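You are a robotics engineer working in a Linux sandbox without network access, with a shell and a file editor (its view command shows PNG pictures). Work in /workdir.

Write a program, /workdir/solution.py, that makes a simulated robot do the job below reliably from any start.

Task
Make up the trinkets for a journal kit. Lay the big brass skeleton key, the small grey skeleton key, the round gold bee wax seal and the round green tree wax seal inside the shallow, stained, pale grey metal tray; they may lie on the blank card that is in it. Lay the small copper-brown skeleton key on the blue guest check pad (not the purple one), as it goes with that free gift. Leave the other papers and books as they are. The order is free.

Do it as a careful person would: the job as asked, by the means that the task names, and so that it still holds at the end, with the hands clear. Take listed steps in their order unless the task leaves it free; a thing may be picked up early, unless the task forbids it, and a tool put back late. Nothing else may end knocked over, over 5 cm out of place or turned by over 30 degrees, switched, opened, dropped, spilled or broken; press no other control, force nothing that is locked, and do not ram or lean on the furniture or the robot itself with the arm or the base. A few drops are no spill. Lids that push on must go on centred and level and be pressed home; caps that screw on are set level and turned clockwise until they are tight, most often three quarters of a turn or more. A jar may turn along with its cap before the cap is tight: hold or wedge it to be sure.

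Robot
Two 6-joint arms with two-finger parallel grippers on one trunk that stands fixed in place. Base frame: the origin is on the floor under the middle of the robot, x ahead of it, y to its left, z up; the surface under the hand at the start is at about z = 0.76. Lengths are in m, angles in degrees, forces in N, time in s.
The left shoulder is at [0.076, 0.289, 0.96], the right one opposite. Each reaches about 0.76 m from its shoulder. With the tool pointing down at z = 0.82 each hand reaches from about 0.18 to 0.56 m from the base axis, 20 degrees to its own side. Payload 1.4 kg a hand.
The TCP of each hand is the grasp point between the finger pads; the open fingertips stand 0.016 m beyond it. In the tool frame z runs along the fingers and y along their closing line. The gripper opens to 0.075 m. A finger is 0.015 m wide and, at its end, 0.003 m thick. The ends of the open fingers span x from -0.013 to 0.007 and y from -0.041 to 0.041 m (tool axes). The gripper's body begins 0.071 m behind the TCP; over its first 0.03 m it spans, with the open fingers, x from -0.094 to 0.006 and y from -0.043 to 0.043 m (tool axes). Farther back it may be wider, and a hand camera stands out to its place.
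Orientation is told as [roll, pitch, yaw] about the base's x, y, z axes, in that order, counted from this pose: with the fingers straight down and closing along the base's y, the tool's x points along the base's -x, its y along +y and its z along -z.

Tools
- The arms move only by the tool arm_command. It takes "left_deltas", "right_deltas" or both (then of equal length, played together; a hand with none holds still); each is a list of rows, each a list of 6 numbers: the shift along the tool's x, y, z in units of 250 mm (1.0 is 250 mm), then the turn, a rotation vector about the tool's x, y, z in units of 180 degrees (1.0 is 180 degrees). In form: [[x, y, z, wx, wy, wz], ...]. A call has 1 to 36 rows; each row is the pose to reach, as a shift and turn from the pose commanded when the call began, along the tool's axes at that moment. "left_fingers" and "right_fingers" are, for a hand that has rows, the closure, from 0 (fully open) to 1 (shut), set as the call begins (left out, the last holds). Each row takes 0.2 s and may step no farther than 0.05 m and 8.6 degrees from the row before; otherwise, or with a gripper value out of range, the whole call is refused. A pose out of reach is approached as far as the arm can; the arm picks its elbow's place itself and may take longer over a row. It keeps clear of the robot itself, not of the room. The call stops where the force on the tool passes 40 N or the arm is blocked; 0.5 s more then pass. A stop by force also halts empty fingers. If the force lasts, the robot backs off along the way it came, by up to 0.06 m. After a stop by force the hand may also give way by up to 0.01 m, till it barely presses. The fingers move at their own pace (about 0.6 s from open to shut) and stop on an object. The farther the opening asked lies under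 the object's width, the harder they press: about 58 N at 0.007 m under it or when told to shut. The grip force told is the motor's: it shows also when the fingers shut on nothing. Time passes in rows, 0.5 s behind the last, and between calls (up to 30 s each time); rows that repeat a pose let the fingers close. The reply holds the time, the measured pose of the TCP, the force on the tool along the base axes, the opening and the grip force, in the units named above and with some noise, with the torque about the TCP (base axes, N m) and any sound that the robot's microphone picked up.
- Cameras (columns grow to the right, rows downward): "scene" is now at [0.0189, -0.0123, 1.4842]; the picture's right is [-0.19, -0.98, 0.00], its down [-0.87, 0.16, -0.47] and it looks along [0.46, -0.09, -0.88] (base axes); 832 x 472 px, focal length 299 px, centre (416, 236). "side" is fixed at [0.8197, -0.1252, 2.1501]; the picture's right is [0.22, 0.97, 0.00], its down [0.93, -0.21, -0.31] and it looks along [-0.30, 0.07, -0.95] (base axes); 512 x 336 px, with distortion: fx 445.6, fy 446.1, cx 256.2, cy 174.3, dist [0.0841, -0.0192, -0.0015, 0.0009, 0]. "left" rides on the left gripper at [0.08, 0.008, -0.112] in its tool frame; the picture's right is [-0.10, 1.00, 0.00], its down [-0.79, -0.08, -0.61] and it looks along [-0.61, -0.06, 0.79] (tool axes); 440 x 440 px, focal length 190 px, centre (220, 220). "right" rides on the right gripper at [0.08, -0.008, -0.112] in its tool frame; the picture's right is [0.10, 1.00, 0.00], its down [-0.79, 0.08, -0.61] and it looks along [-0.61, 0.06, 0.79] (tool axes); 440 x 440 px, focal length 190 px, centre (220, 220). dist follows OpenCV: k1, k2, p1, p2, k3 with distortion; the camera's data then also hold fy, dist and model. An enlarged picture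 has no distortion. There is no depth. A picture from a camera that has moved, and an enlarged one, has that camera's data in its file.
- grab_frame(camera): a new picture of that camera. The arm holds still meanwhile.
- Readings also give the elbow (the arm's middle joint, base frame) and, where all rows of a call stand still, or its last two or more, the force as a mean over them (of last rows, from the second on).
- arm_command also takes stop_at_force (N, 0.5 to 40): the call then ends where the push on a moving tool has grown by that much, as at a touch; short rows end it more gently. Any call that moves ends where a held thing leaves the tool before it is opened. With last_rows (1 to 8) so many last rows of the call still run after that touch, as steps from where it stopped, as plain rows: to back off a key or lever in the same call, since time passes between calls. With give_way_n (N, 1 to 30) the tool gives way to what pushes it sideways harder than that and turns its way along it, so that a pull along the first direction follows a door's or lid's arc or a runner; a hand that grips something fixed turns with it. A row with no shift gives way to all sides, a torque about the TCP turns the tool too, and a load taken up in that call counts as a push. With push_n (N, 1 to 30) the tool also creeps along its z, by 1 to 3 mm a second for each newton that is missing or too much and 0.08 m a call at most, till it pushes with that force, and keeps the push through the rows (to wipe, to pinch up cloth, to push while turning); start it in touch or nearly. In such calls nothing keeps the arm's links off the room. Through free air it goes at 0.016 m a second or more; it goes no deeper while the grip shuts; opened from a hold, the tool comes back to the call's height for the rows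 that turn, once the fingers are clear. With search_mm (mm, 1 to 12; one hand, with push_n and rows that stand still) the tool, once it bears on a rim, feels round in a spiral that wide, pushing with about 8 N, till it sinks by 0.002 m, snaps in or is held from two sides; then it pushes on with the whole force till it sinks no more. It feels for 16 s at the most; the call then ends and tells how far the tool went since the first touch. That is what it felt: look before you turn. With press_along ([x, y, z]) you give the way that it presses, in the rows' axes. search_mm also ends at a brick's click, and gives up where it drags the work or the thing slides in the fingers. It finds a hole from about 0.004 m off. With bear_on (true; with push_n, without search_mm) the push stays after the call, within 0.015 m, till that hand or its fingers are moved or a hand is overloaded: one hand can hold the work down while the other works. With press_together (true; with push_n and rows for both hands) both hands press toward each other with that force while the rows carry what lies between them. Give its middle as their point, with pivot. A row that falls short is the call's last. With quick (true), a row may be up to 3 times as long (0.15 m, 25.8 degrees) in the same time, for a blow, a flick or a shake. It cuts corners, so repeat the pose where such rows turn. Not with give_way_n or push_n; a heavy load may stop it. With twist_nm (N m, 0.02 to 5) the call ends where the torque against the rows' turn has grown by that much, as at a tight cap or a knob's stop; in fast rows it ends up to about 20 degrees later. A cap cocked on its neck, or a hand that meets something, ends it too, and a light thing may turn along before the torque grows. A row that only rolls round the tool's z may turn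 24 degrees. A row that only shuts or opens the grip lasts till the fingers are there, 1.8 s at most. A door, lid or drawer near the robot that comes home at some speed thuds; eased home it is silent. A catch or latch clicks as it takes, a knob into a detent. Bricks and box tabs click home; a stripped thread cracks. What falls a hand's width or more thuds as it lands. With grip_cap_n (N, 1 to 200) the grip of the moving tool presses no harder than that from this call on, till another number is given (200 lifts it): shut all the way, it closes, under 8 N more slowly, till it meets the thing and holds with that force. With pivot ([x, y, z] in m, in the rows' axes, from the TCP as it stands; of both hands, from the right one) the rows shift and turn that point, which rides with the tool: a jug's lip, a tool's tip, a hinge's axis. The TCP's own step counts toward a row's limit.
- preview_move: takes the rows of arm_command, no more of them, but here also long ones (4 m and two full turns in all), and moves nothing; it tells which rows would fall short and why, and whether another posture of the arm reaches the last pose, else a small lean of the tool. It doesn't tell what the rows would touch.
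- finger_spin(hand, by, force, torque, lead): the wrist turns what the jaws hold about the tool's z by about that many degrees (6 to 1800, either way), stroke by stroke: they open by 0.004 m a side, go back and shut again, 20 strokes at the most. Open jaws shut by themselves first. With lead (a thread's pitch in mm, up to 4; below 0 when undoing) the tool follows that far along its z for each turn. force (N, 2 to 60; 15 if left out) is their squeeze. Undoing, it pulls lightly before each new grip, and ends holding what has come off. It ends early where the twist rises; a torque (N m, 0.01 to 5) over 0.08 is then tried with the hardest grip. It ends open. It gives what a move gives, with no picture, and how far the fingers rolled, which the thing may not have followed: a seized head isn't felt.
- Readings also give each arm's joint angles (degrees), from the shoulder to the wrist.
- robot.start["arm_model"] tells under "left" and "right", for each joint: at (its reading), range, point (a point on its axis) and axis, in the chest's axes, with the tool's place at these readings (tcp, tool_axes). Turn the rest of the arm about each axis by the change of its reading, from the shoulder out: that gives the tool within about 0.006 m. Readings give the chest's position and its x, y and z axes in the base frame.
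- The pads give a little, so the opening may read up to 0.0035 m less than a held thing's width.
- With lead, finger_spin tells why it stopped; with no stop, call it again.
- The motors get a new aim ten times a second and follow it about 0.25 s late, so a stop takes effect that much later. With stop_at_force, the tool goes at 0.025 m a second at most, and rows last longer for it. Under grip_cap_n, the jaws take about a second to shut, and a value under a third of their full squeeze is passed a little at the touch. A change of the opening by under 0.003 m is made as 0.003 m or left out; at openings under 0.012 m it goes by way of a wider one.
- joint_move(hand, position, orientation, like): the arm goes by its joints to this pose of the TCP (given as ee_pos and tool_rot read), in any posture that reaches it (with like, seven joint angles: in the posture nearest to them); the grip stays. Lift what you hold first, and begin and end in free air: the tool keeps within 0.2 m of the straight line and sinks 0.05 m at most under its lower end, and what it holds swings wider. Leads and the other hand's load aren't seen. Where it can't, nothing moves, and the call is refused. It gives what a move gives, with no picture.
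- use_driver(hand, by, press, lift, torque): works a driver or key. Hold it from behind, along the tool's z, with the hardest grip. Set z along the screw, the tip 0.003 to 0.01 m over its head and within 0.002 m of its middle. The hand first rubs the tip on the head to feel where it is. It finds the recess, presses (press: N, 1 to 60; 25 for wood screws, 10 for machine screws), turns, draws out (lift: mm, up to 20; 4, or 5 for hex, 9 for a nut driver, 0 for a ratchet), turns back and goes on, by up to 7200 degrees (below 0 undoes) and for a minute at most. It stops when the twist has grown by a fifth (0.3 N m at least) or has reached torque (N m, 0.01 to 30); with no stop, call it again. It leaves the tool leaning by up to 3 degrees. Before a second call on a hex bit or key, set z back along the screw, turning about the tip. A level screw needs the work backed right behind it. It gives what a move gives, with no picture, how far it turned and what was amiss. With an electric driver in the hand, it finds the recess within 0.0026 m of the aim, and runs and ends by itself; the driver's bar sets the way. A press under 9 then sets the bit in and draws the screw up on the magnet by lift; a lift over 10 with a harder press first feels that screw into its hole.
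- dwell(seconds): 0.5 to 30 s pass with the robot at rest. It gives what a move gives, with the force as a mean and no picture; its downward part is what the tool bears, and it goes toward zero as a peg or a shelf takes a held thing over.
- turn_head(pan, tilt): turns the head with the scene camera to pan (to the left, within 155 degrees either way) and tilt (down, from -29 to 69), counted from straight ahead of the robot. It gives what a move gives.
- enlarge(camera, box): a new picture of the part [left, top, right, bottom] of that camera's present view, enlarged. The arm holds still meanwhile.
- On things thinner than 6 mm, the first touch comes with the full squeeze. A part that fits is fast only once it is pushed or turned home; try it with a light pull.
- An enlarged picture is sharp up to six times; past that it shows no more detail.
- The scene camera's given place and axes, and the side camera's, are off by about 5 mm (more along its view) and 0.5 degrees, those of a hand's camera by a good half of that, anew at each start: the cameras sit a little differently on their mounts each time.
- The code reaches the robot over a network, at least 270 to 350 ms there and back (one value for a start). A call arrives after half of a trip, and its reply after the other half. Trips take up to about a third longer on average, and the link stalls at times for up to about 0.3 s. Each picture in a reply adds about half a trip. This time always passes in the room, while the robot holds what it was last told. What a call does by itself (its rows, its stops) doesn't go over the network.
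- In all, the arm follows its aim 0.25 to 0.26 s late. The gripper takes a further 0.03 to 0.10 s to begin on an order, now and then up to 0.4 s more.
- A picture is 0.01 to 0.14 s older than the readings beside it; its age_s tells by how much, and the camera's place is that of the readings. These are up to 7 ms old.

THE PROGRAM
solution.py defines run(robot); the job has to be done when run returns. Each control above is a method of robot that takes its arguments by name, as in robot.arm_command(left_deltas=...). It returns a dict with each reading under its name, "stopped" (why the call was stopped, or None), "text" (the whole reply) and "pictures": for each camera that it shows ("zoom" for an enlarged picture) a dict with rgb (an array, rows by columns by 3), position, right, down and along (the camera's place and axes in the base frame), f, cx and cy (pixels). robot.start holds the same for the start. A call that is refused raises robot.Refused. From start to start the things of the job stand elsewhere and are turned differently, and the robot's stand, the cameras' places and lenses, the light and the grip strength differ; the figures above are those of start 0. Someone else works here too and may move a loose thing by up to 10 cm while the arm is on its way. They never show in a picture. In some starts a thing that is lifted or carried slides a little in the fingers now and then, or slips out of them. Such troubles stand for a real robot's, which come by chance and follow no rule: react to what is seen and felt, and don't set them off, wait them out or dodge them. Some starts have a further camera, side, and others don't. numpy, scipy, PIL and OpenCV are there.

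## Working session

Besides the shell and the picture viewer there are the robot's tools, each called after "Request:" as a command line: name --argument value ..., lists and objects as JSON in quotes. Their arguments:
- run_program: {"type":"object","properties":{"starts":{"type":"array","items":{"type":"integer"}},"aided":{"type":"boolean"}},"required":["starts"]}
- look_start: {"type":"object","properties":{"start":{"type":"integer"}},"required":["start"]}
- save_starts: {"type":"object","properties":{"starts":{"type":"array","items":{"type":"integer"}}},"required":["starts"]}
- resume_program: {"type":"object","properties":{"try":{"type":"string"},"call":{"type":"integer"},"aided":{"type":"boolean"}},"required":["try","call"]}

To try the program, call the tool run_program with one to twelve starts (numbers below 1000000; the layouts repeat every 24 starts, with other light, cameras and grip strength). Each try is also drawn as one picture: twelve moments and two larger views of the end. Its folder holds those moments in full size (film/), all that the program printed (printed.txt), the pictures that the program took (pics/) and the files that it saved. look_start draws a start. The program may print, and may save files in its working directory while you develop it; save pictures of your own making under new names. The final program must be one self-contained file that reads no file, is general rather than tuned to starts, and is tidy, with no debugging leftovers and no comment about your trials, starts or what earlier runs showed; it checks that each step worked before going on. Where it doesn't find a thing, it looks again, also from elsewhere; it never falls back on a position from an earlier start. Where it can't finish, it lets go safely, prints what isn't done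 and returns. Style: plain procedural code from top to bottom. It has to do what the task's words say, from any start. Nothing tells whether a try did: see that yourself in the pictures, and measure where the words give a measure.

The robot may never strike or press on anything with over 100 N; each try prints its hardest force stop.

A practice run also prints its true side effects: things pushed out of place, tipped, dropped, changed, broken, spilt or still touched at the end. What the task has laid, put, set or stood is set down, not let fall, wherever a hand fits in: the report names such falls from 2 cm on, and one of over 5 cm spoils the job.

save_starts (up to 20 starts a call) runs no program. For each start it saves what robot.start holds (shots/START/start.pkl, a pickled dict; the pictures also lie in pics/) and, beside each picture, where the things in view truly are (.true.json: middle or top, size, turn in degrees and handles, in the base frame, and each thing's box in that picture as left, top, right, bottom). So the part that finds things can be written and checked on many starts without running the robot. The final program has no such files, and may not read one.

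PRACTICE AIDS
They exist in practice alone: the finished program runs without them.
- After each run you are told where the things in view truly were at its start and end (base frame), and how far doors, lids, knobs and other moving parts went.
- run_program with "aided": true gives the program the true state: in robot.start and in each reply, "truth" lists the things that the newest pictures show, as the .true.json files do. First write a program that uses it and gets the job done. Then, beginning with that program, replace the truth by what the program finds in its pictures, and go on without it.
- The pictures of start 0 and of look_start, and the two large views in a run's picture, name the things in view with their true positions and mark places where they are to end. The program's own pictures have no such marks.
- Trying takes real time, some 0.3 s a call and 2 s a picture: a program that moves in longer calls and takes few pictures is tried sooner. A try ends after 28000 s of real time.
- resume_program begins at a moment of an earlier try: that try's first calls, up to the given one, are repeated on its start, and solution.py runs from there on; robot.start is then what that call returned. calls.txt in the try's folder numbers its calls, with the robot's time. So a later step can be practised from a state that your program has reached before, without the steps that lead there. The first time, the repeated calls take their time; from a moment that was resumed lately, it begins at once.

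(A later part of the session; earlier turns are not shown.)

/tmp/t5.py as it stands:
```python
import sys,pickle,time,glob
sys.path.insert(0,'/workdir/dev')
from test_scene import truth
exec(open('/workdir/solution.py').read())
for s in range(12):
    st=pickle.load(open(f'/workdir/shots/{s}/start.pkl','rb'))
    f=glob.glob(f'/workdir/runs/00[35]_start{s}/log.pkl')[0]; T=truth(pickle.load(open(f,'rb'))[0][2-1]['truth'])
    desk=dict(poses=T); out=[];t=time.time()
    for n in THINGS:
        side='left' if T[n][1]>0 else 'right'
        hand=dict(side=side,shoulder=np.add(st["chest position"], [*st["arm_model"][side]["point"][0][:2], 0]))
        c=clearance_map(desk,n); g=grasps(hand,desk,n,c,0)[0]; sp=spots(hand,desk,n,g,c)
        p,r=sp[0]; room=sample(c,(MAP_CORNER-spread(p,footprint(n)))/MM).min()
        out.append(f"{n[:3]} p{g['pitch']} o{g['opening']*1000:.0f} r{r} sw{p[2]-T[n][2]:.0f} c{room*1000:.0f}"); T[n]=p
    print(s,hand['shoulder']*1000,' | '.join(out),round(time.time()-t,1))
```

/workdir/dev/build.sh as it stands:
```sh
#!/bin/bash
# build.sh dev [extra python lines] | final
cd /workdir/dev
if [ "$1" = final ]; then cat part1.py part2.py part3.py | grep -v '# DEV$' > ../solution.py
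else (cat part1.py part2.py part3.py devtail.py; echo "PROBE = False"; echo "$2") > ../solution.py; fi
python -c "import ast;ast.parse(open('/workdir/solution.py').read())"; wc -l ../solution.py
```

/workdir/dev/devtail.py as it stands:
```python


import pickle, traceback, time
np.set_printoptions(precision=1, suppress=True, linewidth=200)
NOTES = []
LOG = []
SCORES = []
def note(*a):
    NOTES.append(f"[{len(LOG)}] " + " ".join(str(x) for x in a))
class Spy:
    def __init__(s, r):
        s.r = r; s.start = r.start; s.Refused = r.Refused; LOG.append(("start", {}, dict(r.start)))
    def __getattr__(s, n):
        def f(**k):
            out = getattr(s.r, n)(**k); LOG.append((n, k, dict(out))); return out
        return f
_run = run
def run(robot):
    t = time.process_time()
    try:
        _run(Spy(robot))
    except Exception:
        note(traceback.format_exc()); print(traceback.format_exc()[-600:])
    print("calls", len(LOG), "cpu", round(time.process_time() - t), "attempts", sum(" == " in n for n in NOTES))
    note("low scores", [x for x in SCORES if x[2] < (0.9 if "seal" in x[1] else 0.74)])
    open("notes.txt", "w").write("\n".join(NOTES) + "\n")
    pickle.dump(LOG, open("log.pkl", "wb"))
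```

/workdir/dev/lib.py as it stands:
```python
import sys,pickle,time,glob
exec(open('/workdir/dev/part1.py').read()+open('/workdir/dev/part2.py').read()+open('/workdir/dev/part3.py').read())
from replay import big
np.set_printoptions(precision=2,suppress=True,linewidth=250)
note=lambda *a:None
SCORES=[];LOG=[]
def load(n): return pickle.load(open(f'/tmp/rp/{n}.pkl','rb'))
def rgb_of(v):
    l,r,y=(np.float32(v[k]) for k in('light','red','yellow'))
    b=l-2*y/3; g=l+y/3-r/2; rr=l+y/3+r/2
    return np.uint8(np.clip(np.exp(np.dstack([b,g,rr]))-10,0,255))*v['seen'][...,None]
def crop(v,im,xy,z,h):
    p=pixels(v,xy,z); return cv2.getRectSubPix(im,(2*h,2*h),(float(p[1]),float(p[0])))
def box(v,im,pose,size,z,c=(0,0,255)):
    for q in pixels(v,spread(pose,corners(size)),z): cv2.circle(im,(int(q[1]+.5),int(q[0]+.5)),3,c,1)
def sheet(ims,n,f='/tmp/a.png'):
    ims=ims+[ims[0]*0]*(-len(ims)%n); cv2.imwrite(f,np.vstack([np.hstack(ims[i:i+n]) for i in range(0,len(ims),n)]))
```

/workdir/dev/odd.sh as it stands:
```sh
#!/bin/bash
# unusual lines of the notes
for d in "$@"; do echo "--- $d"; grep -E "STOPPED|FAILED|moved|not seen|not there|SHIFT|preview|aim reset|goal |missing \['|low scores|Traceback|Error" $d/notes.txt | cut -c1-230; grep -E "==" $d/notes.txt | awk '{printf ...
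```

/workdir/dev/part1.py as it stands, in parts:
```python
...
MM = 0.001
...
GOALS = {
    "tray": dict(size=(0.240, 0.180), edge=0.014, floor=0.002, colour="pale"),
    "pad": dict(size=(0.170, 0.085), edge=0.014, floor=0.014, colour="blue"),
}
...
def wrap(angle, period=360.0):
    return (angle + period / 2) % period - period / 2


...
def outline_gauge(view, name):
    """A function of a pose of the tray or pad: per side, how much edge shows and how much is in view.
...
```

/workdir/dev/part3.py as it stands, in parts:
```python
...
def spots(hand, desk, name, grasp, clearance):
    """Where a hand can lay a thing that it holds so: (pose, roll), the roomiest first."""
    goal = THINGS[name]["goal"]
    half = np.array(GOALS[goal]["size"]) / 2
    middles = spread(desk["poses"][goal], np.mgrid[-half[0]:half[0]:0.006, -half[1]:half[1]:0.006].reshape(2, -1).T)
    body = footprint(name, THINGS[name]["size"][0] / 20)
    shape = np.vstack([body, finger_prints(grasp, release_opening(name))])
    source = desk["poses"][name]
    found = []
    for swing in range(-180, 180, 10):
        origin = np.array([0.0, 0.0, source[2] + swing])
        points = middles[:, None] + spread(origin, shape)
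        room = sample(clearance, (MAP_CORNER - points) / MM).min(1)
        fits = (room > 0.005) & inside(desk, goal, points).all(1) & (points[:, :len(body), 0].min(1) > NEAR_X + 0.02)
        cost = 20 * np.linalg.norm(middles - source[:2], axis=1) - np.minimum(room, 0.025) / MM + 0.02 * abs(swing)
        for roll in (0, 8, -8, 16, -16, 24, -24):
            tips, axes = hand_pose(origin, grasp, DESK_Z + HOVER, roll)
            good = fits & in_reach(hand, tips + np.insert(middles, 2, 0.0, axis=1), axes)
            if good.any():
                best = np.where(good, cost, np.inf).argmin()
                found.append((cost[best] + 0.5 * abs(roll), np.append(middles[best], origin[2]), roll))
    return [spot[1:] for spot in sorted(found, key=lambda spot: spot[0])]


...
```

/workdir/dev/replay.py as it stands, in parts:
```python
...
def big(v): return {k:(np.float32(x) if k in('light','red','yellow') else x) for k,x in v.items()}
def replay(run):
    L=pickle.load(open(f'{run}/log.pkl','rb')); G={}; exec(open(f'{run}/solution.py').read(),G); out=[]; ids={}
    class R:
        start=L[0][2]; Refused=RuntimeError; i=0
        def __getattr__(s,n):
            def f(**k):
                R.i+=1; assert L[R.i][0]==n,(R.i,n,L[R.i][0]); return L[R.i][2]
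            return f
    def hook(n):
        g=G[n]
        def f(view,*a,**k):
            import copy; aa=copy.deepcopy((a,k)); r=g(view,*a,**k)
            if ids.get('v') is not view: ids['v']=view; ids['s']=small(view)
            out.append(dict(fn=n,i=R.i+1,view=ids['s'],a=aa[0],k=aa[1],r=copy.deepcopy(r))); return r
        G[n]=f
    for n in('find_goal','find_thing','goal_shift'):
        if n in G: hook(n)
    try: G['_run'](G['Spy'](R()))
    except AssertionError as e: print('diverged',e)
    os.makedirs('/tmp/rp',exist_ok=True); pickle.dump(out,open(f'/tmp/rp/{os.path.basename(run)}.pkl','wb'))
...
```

View /tmp/a.png

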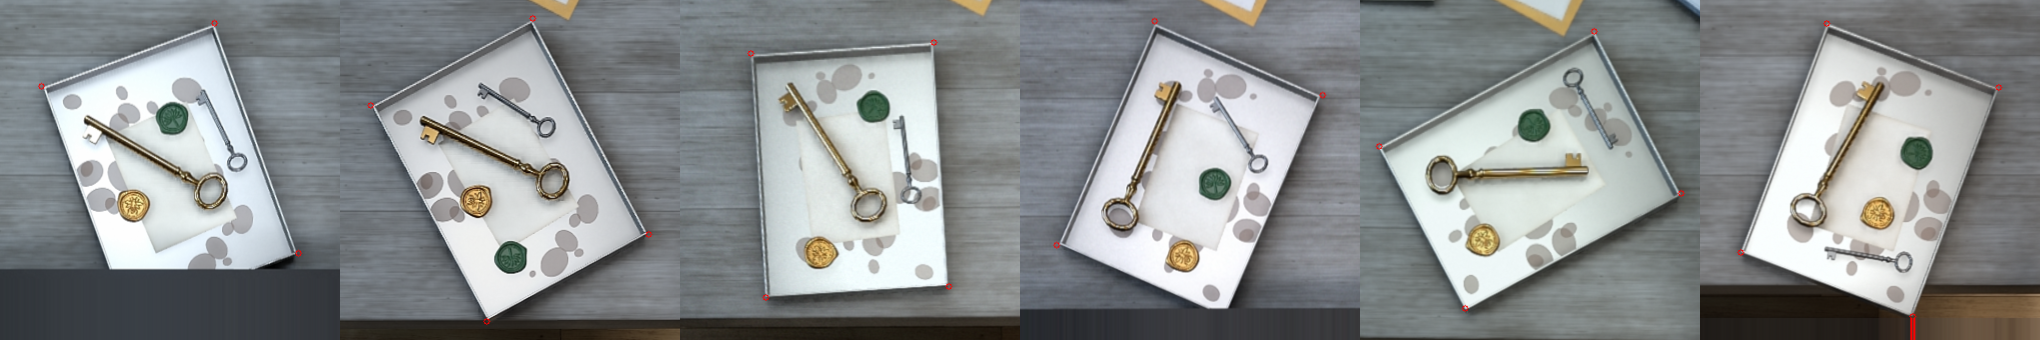

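```bash
cd /workdir/dev; grep -A3 STOPPED ../runs/007_start[346]/notes.txt | grep down | cut -c9-130; python - <<'E'
s=open('part3.py').read()
old='''        cost = 20 * np.linalg.norm(middles - source[:2], axis=1) - np.minimum(room, 0.025) / MM + 0.02 * abs(swing)
'''
new='''        askew = abs(wrap(origin[2] - desk["poses"][goal][2], 180)) * ("key" in name)
        cost = 20 * np.linalg.norm(middles - source[:2], axis=1) - np.minimum(room, 0.025) / MM
        cost += 0.02 * abs(swing) + 0.1 * askew
'''
assert old in s
s=s.replace(old,new)
open('part3.py','w').write(s)
s=open('devtail.py').read()
s=s.replace('''if x[2] < (0.9 if "seal" in x[1] else 0.74)''','''if x[2] < (0.9 if "seal" in x[1] else 0.74 if "key" in x[1] else 0.85)''')
open('devtail.py','w').write(s)
E
./build.sh dev; python /tmp/t5.py
```

```text
007_start3/notes.txt-[52]   down lost 4.0 at [ 4.  -1.8  1. ] F [-0.6  0.   0.1]
007_start3/notes.txt-[101]   down lost 18.3 at [-0.2  0.5 15.3] F [-1.9 -1.3 -0.1]
007_start3/notes.txt-[102]   down lost 2.8 at [ 0.7  1.8 14.1] F [1.6 2.6 0.4]
007_start3/notes.txt-[103]   down lost 1.4 at [ 1.1  2.1 11.5] F [1.3 0.4 1.3]
007_start3/notes.txt-[133]   down lost 5.0 at [2.5 1.4 2. ] F [ 4.1  1.8 -0.6]
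007_start4/notes.txt-[193]   down lost 12.3 at [-0.7  0.1  9.3] F [5.2 0.3 0.4]
007_start4/notes.txt-[194]   down lost 3.4 at [0.2 1.5 8.7] F [10.   1.3 -0.1]
007_start4/notes.txt-[195]   down lost -0.4 at [-0.4  1.3  4.3] F [ 2.9 -0.1 -0.3]
007_start6/notes.txt-[87]   down lost 15.6 at [ 0.3  3.  12.6] F [-3.   5.1  0.2]
007_start6/notes.txt-[88]   down lost 3.6 at [ 0.4  1.6 12.2] F [-4.2  9.9  0.5]
007_start6/notes.txt-[89]   down lost 1.6 at [0.6 0.8 9.8] F [-0.7  3.5  1. ]
928 ../solution.py
0 [  60.  -300.2  959.9] bra p0 o32 r0 sw-10 c25 | bee p0 o54 r0 sw0 c27 | tre p0 o54 r0 sw-30 c23 | gre p0 o27 r0 sw150 c29 | cop p0 o26 r24 sw-20 c23 5.5
1 [  59.8 -300.   959.9] bra p0 o32 r0 sw-70 c27 | bee p0 o54 r0 sw0 c32 | tre p0 o54 r0 sw0 c38 | gre p0 o27 r0 sw-30 c18 | cop p0 o26 r8 sw-100 c25 5.4
2 [  60.1 -300.1  960. ] bra p0 o32 r0 sw-50 c26 | bee p0 o54 r0 sw0 c33 | tre p0 o54 r0 sw50 c29 | gre p0 o27 r0 sw70 c25 | cop p0 o26 r-8 sw70 c18 5.4
3 [  60.  -299.8  959.8] bra p0 o32 r0 sw-80 c24 | bee p0 o54 r0 sw0 c32 | tre p0 o54 r0 sw0 c35 | gre p0 o27 r0 sw-70 c18 | cop p0 o26 r24 sw-80 c23 5.3
4 [  60. -300.  960.] bra p0 o32 r0 sw0 c26 | bee p0 o54 r0 sw0 c38 | tre p0 o54 r0 sw0 c28 | gre p0 o27 r0 sw0 c16 | cop p0 o26 r8 sw20 c24 4.4
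5 [  59.9 -299.9  959.8] bra p0 o32 r0 sw20 c25 | bee p0 o54 r0 sw0 c31 | tre p0 o54 r0 sw20 c33 | gre p0 o27 r0 sw20 c25 | cop p0 o26 r24 sw-90 c25 5.1
6 [  59.9 -299.9  960. ] bra p0 o32 r0 sw50 c23 | bee p0 o54 r0 sw0 c40 | tre p0 o54 r0 sw0 c26 | gre p0 o27 r0 sw-60 c25 | cop p0 o26 r24 sw-10 c25 5.1
7 [  60.  -300.1  960. ] bra p0 o32 r0 sw40 c24 | bee p0 o54 r0 sw0 c29 | tre p0 o54 r0 sw0 c26 | gre p0 o27 r0 sw-50 c23 | cop p0 o26 r24 sw10 c27 4.2
8 [  60.  -299.8  960. ] bra p0 o32 r0 sw-30 c26 | bee p0 o54 r0 sw0 c38 | tre p0 o54 r0 sw0 c34 | gre p0 o27 r0 sw-60 c23 | cop p0 o26 r24 sw-130 c25 3.9
9 [  60.1 -299.9  960. ] bra p0 o32 r0 sw-80 c25 | bee p0 o54 r0 sw0 c39 | tre p0 o54 r0 sw0 c28 | gre p0 o27 r0 sw50 c25 | cop p0 o26 r8 sw10 c25 3.9
10 [  60.1 -300.2  959.9] bra p0 o32 r0 sw0 c27 | bee p0 o54 r0 sw70 c26 | tre p0 o54 r0 sw20 c32 | gre p0 o27 r0 sw0 c22 | cop p0 o26 r24 sw-70 c24 4.8
11 [  59.9 -299.8  960.1] bra p0 o32 r0 sw40 c27 | bee p0 o54 r0 sw0 c33 | tre p0 o54 r0 sw50 c26 | gre p0 o27 r0 sw70 c26 | cop p0 o26 r24 sw-50 c24 3.8
```

Request:
run_program --starts '[7,8,9,10,11,28]'

```text
start 7: the program ran to its end; ended at 236 s after 139 calls; force stops 0; side effects: none; picture: runs/008_start7/film.png
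truly, at the start (base frame, m): brass skeleton key middle [0.431, 0.297, 0.765], turned 171.0 degrees; dyeing tray top [0.363, -0.022, 0.762], turned -153.0 degrees; bee wax seal middle [0.277, 0.157, 0.762], turned 3.0 degrees; tree wax seal middle [0.398, 0.227, 0.762], turned -119.0 degrees; small skeleton key middle [0.43, -0.234, 0.763], turned -102.0 degrees; small skeleton key middle [0.363, -0.242, 0.762], turned 120.0 degrees; guest check pad middle [0.63, -0.247, 0.771], turned -126.0 degrees; dyeing tray middle [0.363, -0.022, 0.767], turned -153.0 degrees; blank dyeing card middle [0.363, -0.022, 0.762], turned -150.0 degrees; sleigh envelope middle [0.604, -0.024, 0.765], turned -113.0 degrees; manila tag card middle [0.624, 0.116, 0.767], turned -80.0 degrees; grey receipt card middle [0.624, 0.063, 0.768], turned -92.0 degrees; top check of the blue pad middle [0.625, -0.244, 0.774], turned to -0.0 degrees (shut 0.0, open 170.0); top check of the purple pad middle [0.633, -0.243, 0.767], turned to -0.0 degrees (shut 0.0, open 170.0); guest check pad middle [0.638, -0.245, 0.764], turned -115.0 degrees; teddy bear envelope middle [0.643, -0.032, 0.765], turned -113.0 degrees
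truly, at the end (base frame, m): brass skeleton key middle [0.351, 0.019, 0.768], turned -148.0 degrees; dyeing tray top [0.363, -0.022, 0.762], turned -153.0 degrees; bee wax seal middle [0.37, -0.026, 0.764], turned 2.0 degrees; tree wax seal middle [0.43, -0.021, 0.764], turned -69.0 degrees; small skeleton key middle [0.338, -0.086, 0.765], turned -162.0 degrees; small skeleton key middle [0.604, -0.233, 0.776], turned 132.0 degrees; guest check pad middle [0.623, -0.247, 0.771], turned -126.0 degrees
truly, parts that move: top check of the blue pad turns from 0 (shut) to 170 (open) degrees: -0 at the start, -0 to -0 on the way, -0 at the end; top check of the purple pad turns from 0 (shut) to 170 (open) degrees: -0 at the start, -0 to -0 on the way, -0 at the end; black album cover turns from 0 (shut) to 178 (open) degrees: -0 at the start, -0 to -0 on the way, -0 at the end; red diamond book cover turns from 0 (shut) to 178 (open) degrees: -0 at the start, -0 to -0 on the way, -0 at the end
Done: both seals and two keys lie in the tray, and the copper key lies on the blue pad.
calls 140 cpu 41 attempts 5

start 8: the program ran to its end; ended at 259 s after 149 calls; force stops 0; side effects: none; picture: runs/008_start8/film.png
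truly, at the start (base frame, m): brass skeleton key middle [0.429, 0.236, 0.765], turned -42.0 degrees; dyeing tray top [0.368, -0.018, 0.762], turned 107.0 degrees; bee wax seal middle [0.302, 0.247, 0.762], turned 20.0 degrees; tree wax seal middle [0.459, 0.344, 0.762], turned 56.0 degrees; small skeleton key middle [0.361, -0.269, 0.763], turned 27.0 degrees; small skeleton key middle [0.27, -0.277, 0.762], turned 79.0 degrees; guest check pad middle [0.63, -0.247, 0.771], turned -126.0 degrees; dyeing tray middle [0.368, -0.018, 0.767], turned 107.0 degrees; blank dyeing card middle [0.368, -0.018, 0.762], turned 110.0 degrees; sleigh envelope middle [0.604, -0.024, 0.765], turned -113.0 degrees; top check of the blue pad middle [0.625, -0.244, 0.774], turned to -0.0 degrees (shut 0.0, open 170.0); teddy bear envelope middle [0.643, -0.032, 0.765], turned -113.0 degrees; top check of the purple pad middle [0.633, -0.243, 0.767], turned to -0.0 degrees (shut 0.0, open 170.0); guest check pad middle [0.638, -0.245, 0.764], turned -115.0 degrees; grey receipt card middle [0.624, 0.063, 0.768], turned -92.0 degrees; black album cover middle [0.576, -0.381, 0.771], turned to -0.0 degrees (shut 0.0, open 178.0)
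truly, at the end (base frame, m): brass skeleton key middle [0.407, 0.011, 0.767], turned -72.0 degrees; dyeing tray top [0.368, -0.018, 0.762], turned 107.0 degrees; bee wax seal middle [0.311, 0.046, 0.764], turned 21.0 degrees; tree wax seal middle [0.355, -0.002, 0.764], turned 55.0 degrees; small skeleton key middle [0.338, -0.079, 0.765], turned -63.0 degrees; small skeleton key middle [0.614, -0.236, 0.776], turned -51.0 degrees; guest check pad middle [0.626, -0.248, 0.771], turned -125.0 degrees
truly, parts that move: top check of the blue pad turns from 0 (shut) to 170 (open) degrees: -0 at the start, -0 to -0 on the way, -0 at the end; top check of the purple pad turns from 0 (shut) to 170 (open) degrees: -0 at the start, -0 to -0 on the way, -0 at the end; black album cover turns from 0 (shut) to 178 (open) degrees: -0 at the start, -0 to -0 on the way, -0 at the end; red diamond book cover turns from 0 (shut) to 178 (open) degrees: -0 at the start, -0 to -0 on the way, -0 at the end
Done: both seals and two keys lie in the tray, and the copper key lies on the blue pad.
calls 150 cpu 51 attempts 6

start 9: the program ran to its end; ended at 249 s after 149 calls; force stops 0; side effects: none; picture: runs/008_start9/film.png
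truly, at the start (base frame, m): brass skeleton key middle [0.402, 0.274, 0.765], turned -3.0 degrees; dyeing tray top [0.305, -0.071, 0.762], turned 93.0 degrees; bee wax seal middle [0.344, 0.142, 0.762], turned 92.0 degrees; tree wax seal middle [0.264, 0.093, 0.762], turned 177.0 degrees; small skeleton key middle [0.333, -0.353, 0.763], turned 98.0 degrees; small skeleton key middle [0.233, -0.352, 0.762], turned -61.0 degrees; guest check pad middle [0.58, -0.297, 0.771], turned -126.0 degrees; dyeing tray middle [0.305, -0.071, 0.767], turned 93.0 degrees; blank dyeing card middle [0.305, -0.071, 0.762], turned 96.0 degrees; top check of the blue pad middle [0.575, -0.294, 0.774], turned to -0.0 degrees (shut 0.0, open 170.0); top check of the purple pad middle [0.583, -0.293, 0.767], turned to -0.0 degrees (shut 0.0, open 170.0); guest check pad middle [0.588, -0.295, 0.764], turned -115.0 degrees; black album cover middle [0.526, -0.431, 0.771], turned to -0.0 degrees (shut 0.0, open 178.0); sleigh envelope middle [0.554, -0.074, 0.765], turned -113.0 degrees; black album middle [0.526, -0.434, 0.766], turned 88.0 degrees; manila tag card middle [0.574, 0.066, 0.767], turned -80.0 degrees
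truly, at the end (base frame, m): brass skeleton key middle [0.346, -0.05, 0.768], turned -83.0 degrees; dyeing tray top [0.305, -0.071, 0.762], turned 93.0 degrees; bee wax seal middle [0.264, -0.002, 0.764], turned 92.0 degrees; tree wax seal middle [0.272, -0.06, 0.764], turned 177.0 degrees; small skeleton key middle [0.286, -0.13, 0.765], turned 139.0 degrees; small skeleton key middle [0.558, -0.283, 0.776], turned -49.0 degrees; guest check pad middle [0.577, -0.298, 0.771], turned -125.0 degrees
truly, parts that move: top check of the blue pad turns from 0 (shut) to 170 (open) degrees: -0 at the start, -0 to -0 on the way, -0 at the end; top check of the purple pad turns from 0 (shut) to 170 (open) degrees: -0 at the start, -0 to -0 on the way, -0 at the end; black album cover turns from 0 (shut) to 178 (open) degrees: -0 at the start, -0 to -0 on the way, -0 at the end; red diamond book cover turns from 0 (shut) to 178 (open) degrees: -0 at the start, -0 to -0 on the way, -0 at the end
Done: both seals and two keys lie in the tray, and the copper key lies on the blue pad.
calls 150 cpu 43 attempts 5

start 10: the program ran to its end; ended at 242 s after 141 calls; force stops 0; side effects: none; picture: runs/008_start10/film.png
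truly, at the start (base frame, m): brass skeleton key middle [0.481, 0.152, 0.765], turned 90.0 degrees; dyeing tray top [0.305, -0.102, 0.762], turned -85.0 degrees; bee wax seal middle [0.311, 0.055, 0.762], turned 176.0 degrees; tree wax seal middle [0.282, 0.177, 0.762], turned 131.0 degrees; small skeleton key middle [0.414, -0.321, 0.763], turned -77.0 degrees; small skeleton key middle [0.269, -0.266, 0.762], turned -159.0 degrees; guest check pad middle [0.63, -0.297, 0.771], turned -126.0 degrees; dyeing tray middle [0.305, -0.102, 0.767], turned -85.0 degrees; blank dyeing card middle [0.305, -0.102, 0.762], turned -82.0 degrees; top check of the blue pad middle [0.625, -0.294, 0.774], turned to -0.0 degrees (shut 0.0, open 170.0); black album cover middle [0.576, -0.431, 0.771], turned to -0.0 degrees (shut 0.0, open 178.0); top check of the purple pad middle [0.633, -0.293, 0.767], turned to -0.0 degrees (shut 0.0, open 170.0); black album middle [0.576, -0.434, 0.766], turned 88.0 degrees; guest check pad middle [0.638, -0.295, 0.764], turned -115.0 degrees; sleigh envelope middle [0.604, -0.074, 0.765], turned -113.0 degrees; teddy bear envelope middle [0.643, -0.082, 0.765], turned -113.0 degrees
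truly, at the end (base frame, m): brass skeleton key middle [0.31, -0.085, 0.768], turned 91.0 degrees; dyeing tray top [0.303, -0.1, 0.762], turned -85.0 degrees; bee wax seal middle [0.247, -0.038, 0.764], turned -103.0 degrees; tree wax seal middle [0.255, -0.108, 0.764], turned 151.0 degrees; small skeleton key middle [0.359, -0.111, 0.765], turned -77.0 degrees; small skeleton key middle [0.612, -0.284, 0.776], turned 121.0 degrees; guest check pad middle [0.629, -0.297, 0.771], turned -126.0 degrees
truly, parts that move: top check of the blue pad turns from 0 (shut) to 170 (open) degrees: -0 at the start, -0 to -0 on the way, -0 at the end; black album cover turns from 0 (shut) to 178 (open) degrees: -0 at the start, -0 to -0 on the way, -0 at the end; top check of the purple pad turns from 0 (shut) to 170 (open) degrees: -0 at the start, -0 to -0 on the way, -0 at the end; red diamond book cover turns from 0 (shut) to 178 (open) degrees: -0 at the start, -0 to -0 on the way, -0 at the end
Done: both seals and two keys lie in the tray, and the copper key lies on the blue pad.
calls 142 cpu 43 attempts 5

start 11: the program ran to its end; ended at 227 s after 140 calls; force stops 0; side effects: none; picture: runs/008_start11/film.png
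truly, at the start (base frame, m): brass skeleton key middle [0.449, 0.298, 0.765], turned -46.0 degrees; dyeing tray top [0.349, -0.069, 0.762], turned 173.0 degrees; bee wax seal middle [0.346, 0.172, 0.762], turned -24.0 degrees; tree wax seal middle [0.258, 0.117, 0.762], turned -167.0 degrees; small skeleton key middle [0.428, -0.261, 0.763], turned -66.0 degrees; small skeleton key middle [0.314, -0.24, 0.762], turned 177.0 degrees; guest check pad middle [0.63, -0.297, 0.771], turned -126.0 degrees; dyeing tray middle [0.349, -0.069, 0.767], turned 173.0 degrees; blank dyeing card middle [0.349, -0.069, 0.762], turned 176.0 degrees; top check of the blue pad middle [0.625, -0.294, 0.774], turned to -0.0 degrees (shut 0.0, open 170.0); sleigh envelope middle [0.604, -0.074, 0.765], turned -113.0 degrees; top check of the purple pad middle [0.633, -0.293, 0.767], turned to -0.0 degrees (shut 0.0, open 170.0); guest check pad middle [0.638, -0.295, 0.764], turned -115.0 degrees; black album cover middle [0.576, -0.431, 0.771], turned to -0.0 degrees (shut 0.0, open 178.0); black album middle [0.576, -0.434, 0.766], turned 88.0 degrees; teddy bear envelope middle [0.643, -0.082, 0.765], turned -113.0 degrees
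truly, at the end (base frame, m): brass skeleton key middle [0.367, -0.03, 0.768], turned -5.0 degrees; dyeing tray top [0.349, -0.069, 0.762], turned 173.0 degrees; bee wax seal middle [0.32, -0.087, 0.764], turned -23.0 degrees; tree wax seal middle [0.389, -0.092, 0.764], turned -79.0 degrees; small skeleton key middle [0.357, -0.13, 0.765], turned -5.0 degrees; small skeleton key middle [0.609, -0.285, 0.776], turned 129.0 degrees; guest check pad middle [0.629, -0.298, 0.771], turned -125.0 degrees
truly, parts that move: top check of the blue pad turns from 0 (shut) to 170 (open) degrees: -0 at the start, -0 to -0 on the way, -0 at the end; top check of the purple pad turns from 0 (shut) to 170 (open) degrees: -0 at the start, -0 to -0 on the way, -0 at the end; black album cover turns from 0 (shut) to 178 (open) degrees: -0 at the start, -0 to -0 on the way, -0 at the end; red diamond book cover turns from 0 (shut) to 178 (open) degrees: -0 at the start, -0 to -0 on the way, -0 at the end
Done: both seals and two keys lie in the tray, and the copper key lies on the blue pad.
calls 141 cpu 45 attempts 5

start 28: the program ran to its end; ended at 235 s after 142 calls; force stops 0; side effects: none; picture: runs/008_start28/film.png
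truly, at the start (base frame, m): brass skeleton key middle [0.404, 0.4, 0.765], turned 155.0 degrees; dyeing tray top [0.323, 0.031, 0.762], turned -24.0 degrees; bee wax seal middle [0.292, 0.26, 0.762], turned -36.0 degrees; tree wax seal middle [0.355, 0.218, 0.762], turned -81.0 degrees; small skeleton key middle [0.279, -0.191, 0.763], turned 164.0 degrees; small skeleton key middle [0.297, -0.283, 0.762], turned 110.0 degrees; guest check pad middle [0.58, -0.197, 0.771], turned -126.0 degrees; dyeing tray middle [0.323, 0.031, 0.767], turned -24.0 degrees; blank dyeing card middle [0.323, 0.031, 0.762], turned -21.0 degrees; manila tag card middle [0.574, 0.166, 0.767], turned -80.0 degrees; grey receipt card middle [0.574, 0.113, 0.768], turned -92.0 degrees; sleigh envelope middle [0.554, 0.026, 0.765], turned -113.0 degrees; top check of the blue pad middle [0.575, -0.194, 0.774], turned to -0.0 degrees (shut 0.0, open 170.0); postage stamp middle [0.606, 0.141, 0.77], turned -125.0 degrees; top check of the purple pad middle [0.583, -0.193, 0.767], turned to -0.0 degrees (shut 0.0, open 170.0); postage stamp middle [0.611, 0.118, 0.771], turned -111.0 degrees
truly, at the end (base frame, m): brass skeleton key middle [0.329, 0.074, 0.768], turned 155.0 degrees; dyeing tray top [0.323, 0.031, 0.762], turned -24.0 degrees; bee wax seal middle [0.284, 0.028, 0.764], turned -30.0 degrees; tree wax seal middle [0.336, -0.008, 0.764], turned -81.0 degrees; small skeleton key middle [0.272, -0.015, 0.765], turned 152.0 degrees; small skeleton key middle [0.564, -0.183, 0.776], turned 140.0 degrees; guest check pad middle [0.58, -0.197, 0.771], turned -126.0 degrees
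truly, parts that move: top check of the blue pad turns from 0 (shut) to 170 (open) degrees: -0 at the start, -0 to -0 on the way, -0 at the end; top check of the purple pad turns from 0 (shut) to 170 (open) degrees: -0 at the start, -0 to -0 on the way, -0 at the end; black album cover turns from 0 (shut) to 178 (open) degrees: -0 at the start, -0 to -0 on the way, -0 at the end; red diamond book cover turns from 0 (shut) to 178 (open) degrees: -0 at the start, -0 to -0 on the way, -0 at the end
Done: both seals and two keys lie in the tray, and the copper key lies on the blue pad.
calls 143 cpu 44 attempts 5
```

```bash
cd /workdir; dev/odd.sh runs/008_* | cut -c1-110; grep -h -B1 -A12 "== copper" runs/008_start9/notes.txt | cut -c1-120; for d in runs/008_*; do awk '/==/{n=$3} /shut/{a=$3} /lifted/{b=$3} / off \[/{print n,a,b,$NF}' $d/notes.txt | xargs; done
```

```text
--- runs/008_start10
[142] low scores [(96, 'grey key', 0.7)]
brass0 bee0 tree0 grey0 copper0 
--- runs/008_start11
[77]   STOPPED stopped in row 6 (left hand): the force on the tool changed by as much as was asked; the comman
[84]   STOPPED stopped in row 5 (left hand): the force on the tool changed by as much as was asked; the comman
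[141] low scores [(18, 'brass key', 0.7)]
brass0 bee0 tree0 grey0 copper0 
--- runs/008_start28
[11] goal pad 0.83 True True
[37] goal pad 0.83 True True
[63] goal pad 0.82 True True
[89] goal pad 0.82 True True
[116] goal pad 0.83 True True
[124]   STOPPED stopped in row 6 (right hand): the force on the tool changed by as much as was asked; the comm
[143] goal pad 0.82 True True
[143] low scores [(11, 'pad', 0.83), (37, 'pad', 0.83), (63, 'pad', 0.82), (89, 'pad', 0.82), (116, 'pad', 0.8
brass0 bee0 tree0 grey0 copper0 
--- runs/008_start7
[140] low scores []
brass0 bee0 tree0 grey0 copper0 
--- runs/008_start8
[43]   moved [-38.9 -40.9   0. ]
[91]   STOPPED stopped in row 6 (left hand): the force on the tool changed by as much as was asked; the comman
[150] low scores []
brass0 bee0 bee1 tree0 grey0 copper0 
--- runs/008_start9
[28]   STOPPED stopped in row 3 (left hand): the force on the tool changed by as much as was asked; the comman
[84]   look FAILED
[131]   STOPPED stopped in row 6 (right hand): the force on the tool changed by as much as was asked; the comm
[139]   STOPPED stopped in row 3 (right hand): the force on the tool changed by as much as was asked; the comm
[150] low scores []
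brass0 bee0 tree0 grey0 copper0 
[123] survey missing [] done ['bras', 'bee ', 'tree', 'grey']
[123] == copper key 0 [ 225.3 -354.6  299.9]
[125]  grasp {'yaw': 0.0, 'along': -0.001, 'pitch': 0.0, 'opening': 0.026}
[128]   look 0 (119, 123, 0.0) [-0.2  0.5 -0.4] [-5.4 -1.1  2.1]
[128]   off 3.1 0.8 h 51.9
[130]   look 0 (86, 89, 0.0) [-0.   0.4 -0.6] [-5.6 -1.2  2.1]
[130]   off 1.4 0.5 h 21.9
[131]   STOPPED stopped in row 6 (right hand): the force on the tool changed by as much as was asked; the commanded pose
[131]   down lost 5.4 at [-0.1  0.9  2.4] F [ 0.8 -0.1  1.4]
[132]   down lost 3.6 at [0.9 0.8 2. ] F [-3.8  0.9  7.4]
[133]   shut 0.0025 50.3
[134]   lifted 0.0025 [ 223.1 -351.2  789.1]
[135]  spot [23.  -0.5] 166 roll 8 swing 10
[137]   look 0 (45, 58, 0.0) [-0.3  1.5 -1.3] [-1.7 -4.2  1.3]
brass 0.0073 0.0073 0.0073 bee 0.0304 0.0304 0.0304 tree 0.0302 0.0302 0.0302 grey 0.0034 0.0034 0.0034 copper 0.0023 0.0023 0.0023
brass 0.0074 0.0074 0.0074 bee 0.0301 0.0301 0.0301 tree 0.0319 0.0316 0.0316 grey 0.0034 0.0034 0.0034 copper 0.0025 0.0025 0.0025
brass 0.0072 0.0072 0.0072 bee 0.0304 0.0304 0.0302 tree 0.0304 0.0304 0.0304 grey 0.0035 0.0035 0.0035 copper 0.0023 0.0023 0.0023
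brass 0.0073 0.0073 0.0073 bee 0.0302 0.0302 0.0302 tree 0.0321 0.0321 0.0321 grey 0.0032 0.0032 0.0032 copper 0.0023 0.0023 0.0023
brass 0.0072 0.0072 0.0072 bee 0.0304 0.0304 0.0304 tree 0.0315 0.0315 0.0314 grey 0.0032 0.0032 0.0032 copper 0.0024 0.0024 0.0024
brass 0.0072 0.0072 0.0072 bee 0.0314 0.0314 0.0314 tree 0.0306 0.0306 0.0306 grey 0.0032 0.0032 0.0032 copper 0.0025 0.0025 0.0025
```

```bash
cd /workdir/dev; (python replay.py ../runs/008_start{7,8,9} & python replay.py ../runs/008_start{10,11,28}; wait) > /dev/null; cat > t12.py <<'E'
from lib import *
R={};ims=[]
for f in sorted(glob.glob('/tmp/rp/*.pkl')):
    first=set()
    for e in pickle.load(open(f,'rb')):
        if e['fn'] not in('find_goal','goal_shift') or (e['fn'],e['a'][0]) in first: continue
        n=e['a'][0];v=big(e['view']);p=e['r'] if e['fn']=='find_goal' else e['a'][1]
        if e['fn']=='find_goal': first.add((e['fn'],n))
        G=outline_gauge(v,n);ed,sh=np.stack([G(p,g,either_way=n=='tray') for g in np.arange(-5,6)*MM],axis=1)
        c=sh.min(0)>8;q=(ed/np.maximum(sh,1)).max(0)
        R.setdefault((e['fn'],n),[]).append((round(float(q[c].min()),2),int(c.sum()),f[12:-4],e['i']))
        if n=='pad' and q[c].min()<0.72:
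            im=rgb_of(v).copy();box(v,im,p,GOALS[n]['size'],.774);im=cv2.resize(crop(v,im,p[:2],.774,110),None,fx=1.6,fy=1.6);cv2.putText(im,f"{f[12:-4]} {q.round(2)}",(5,15),0,0.5,(0,255,255));ims.append(im)
for k,a in R.items(): print(k,len(a),sorted(a)[:5],'fewest sides',sorted(x[1] for x in a)[:6])
if ims: sheet(ims[:10],5)
E
python t12.py
```

```text
('find_goal', 'tray') 12 [(0.98, 3, 'start1', 11), (0.98, 4, 'start10', 11), (0.98, 4, 'start3', 11), (0.99, 4, 'start9', 11), (1.0, 4, 'start11', 11)] fewest sides [3, 4, 4, 4, 4, 4]
('find_goal', 'pad') 12 [(0.78, 4, 'start28', 11), (0.78, 4, 'start3', 11), (0.78, 4, 'start4', 11), (0.78, 4, 'start7', 11), (0.8, 4, 'start5', 11)] fewest sides [4, 4, 4, 4, 4, 4]
('goal_shift', 'tray') 51 [(0.74, 3, 'start5', 108), (0.87, 2, 'start9', 57), (0.88, 3, 'start1', 25), (0.88, 3, 'start9', 26), (0.89, 2, 'start4', 26)] fewest sides [2, 2, 2, 2, 2, 2]
('goal_shift', 'pad') 12 [(0.52, 4, 'start3', 131), (0.65, 4, 'start2', 145), (0.68, 3, 'start5', 133), (0.7, 3, 'start10', 130), (0.72, 4, 'start1', 125)] fewest sides [3, 3, 3, 3, 3, 3]
```

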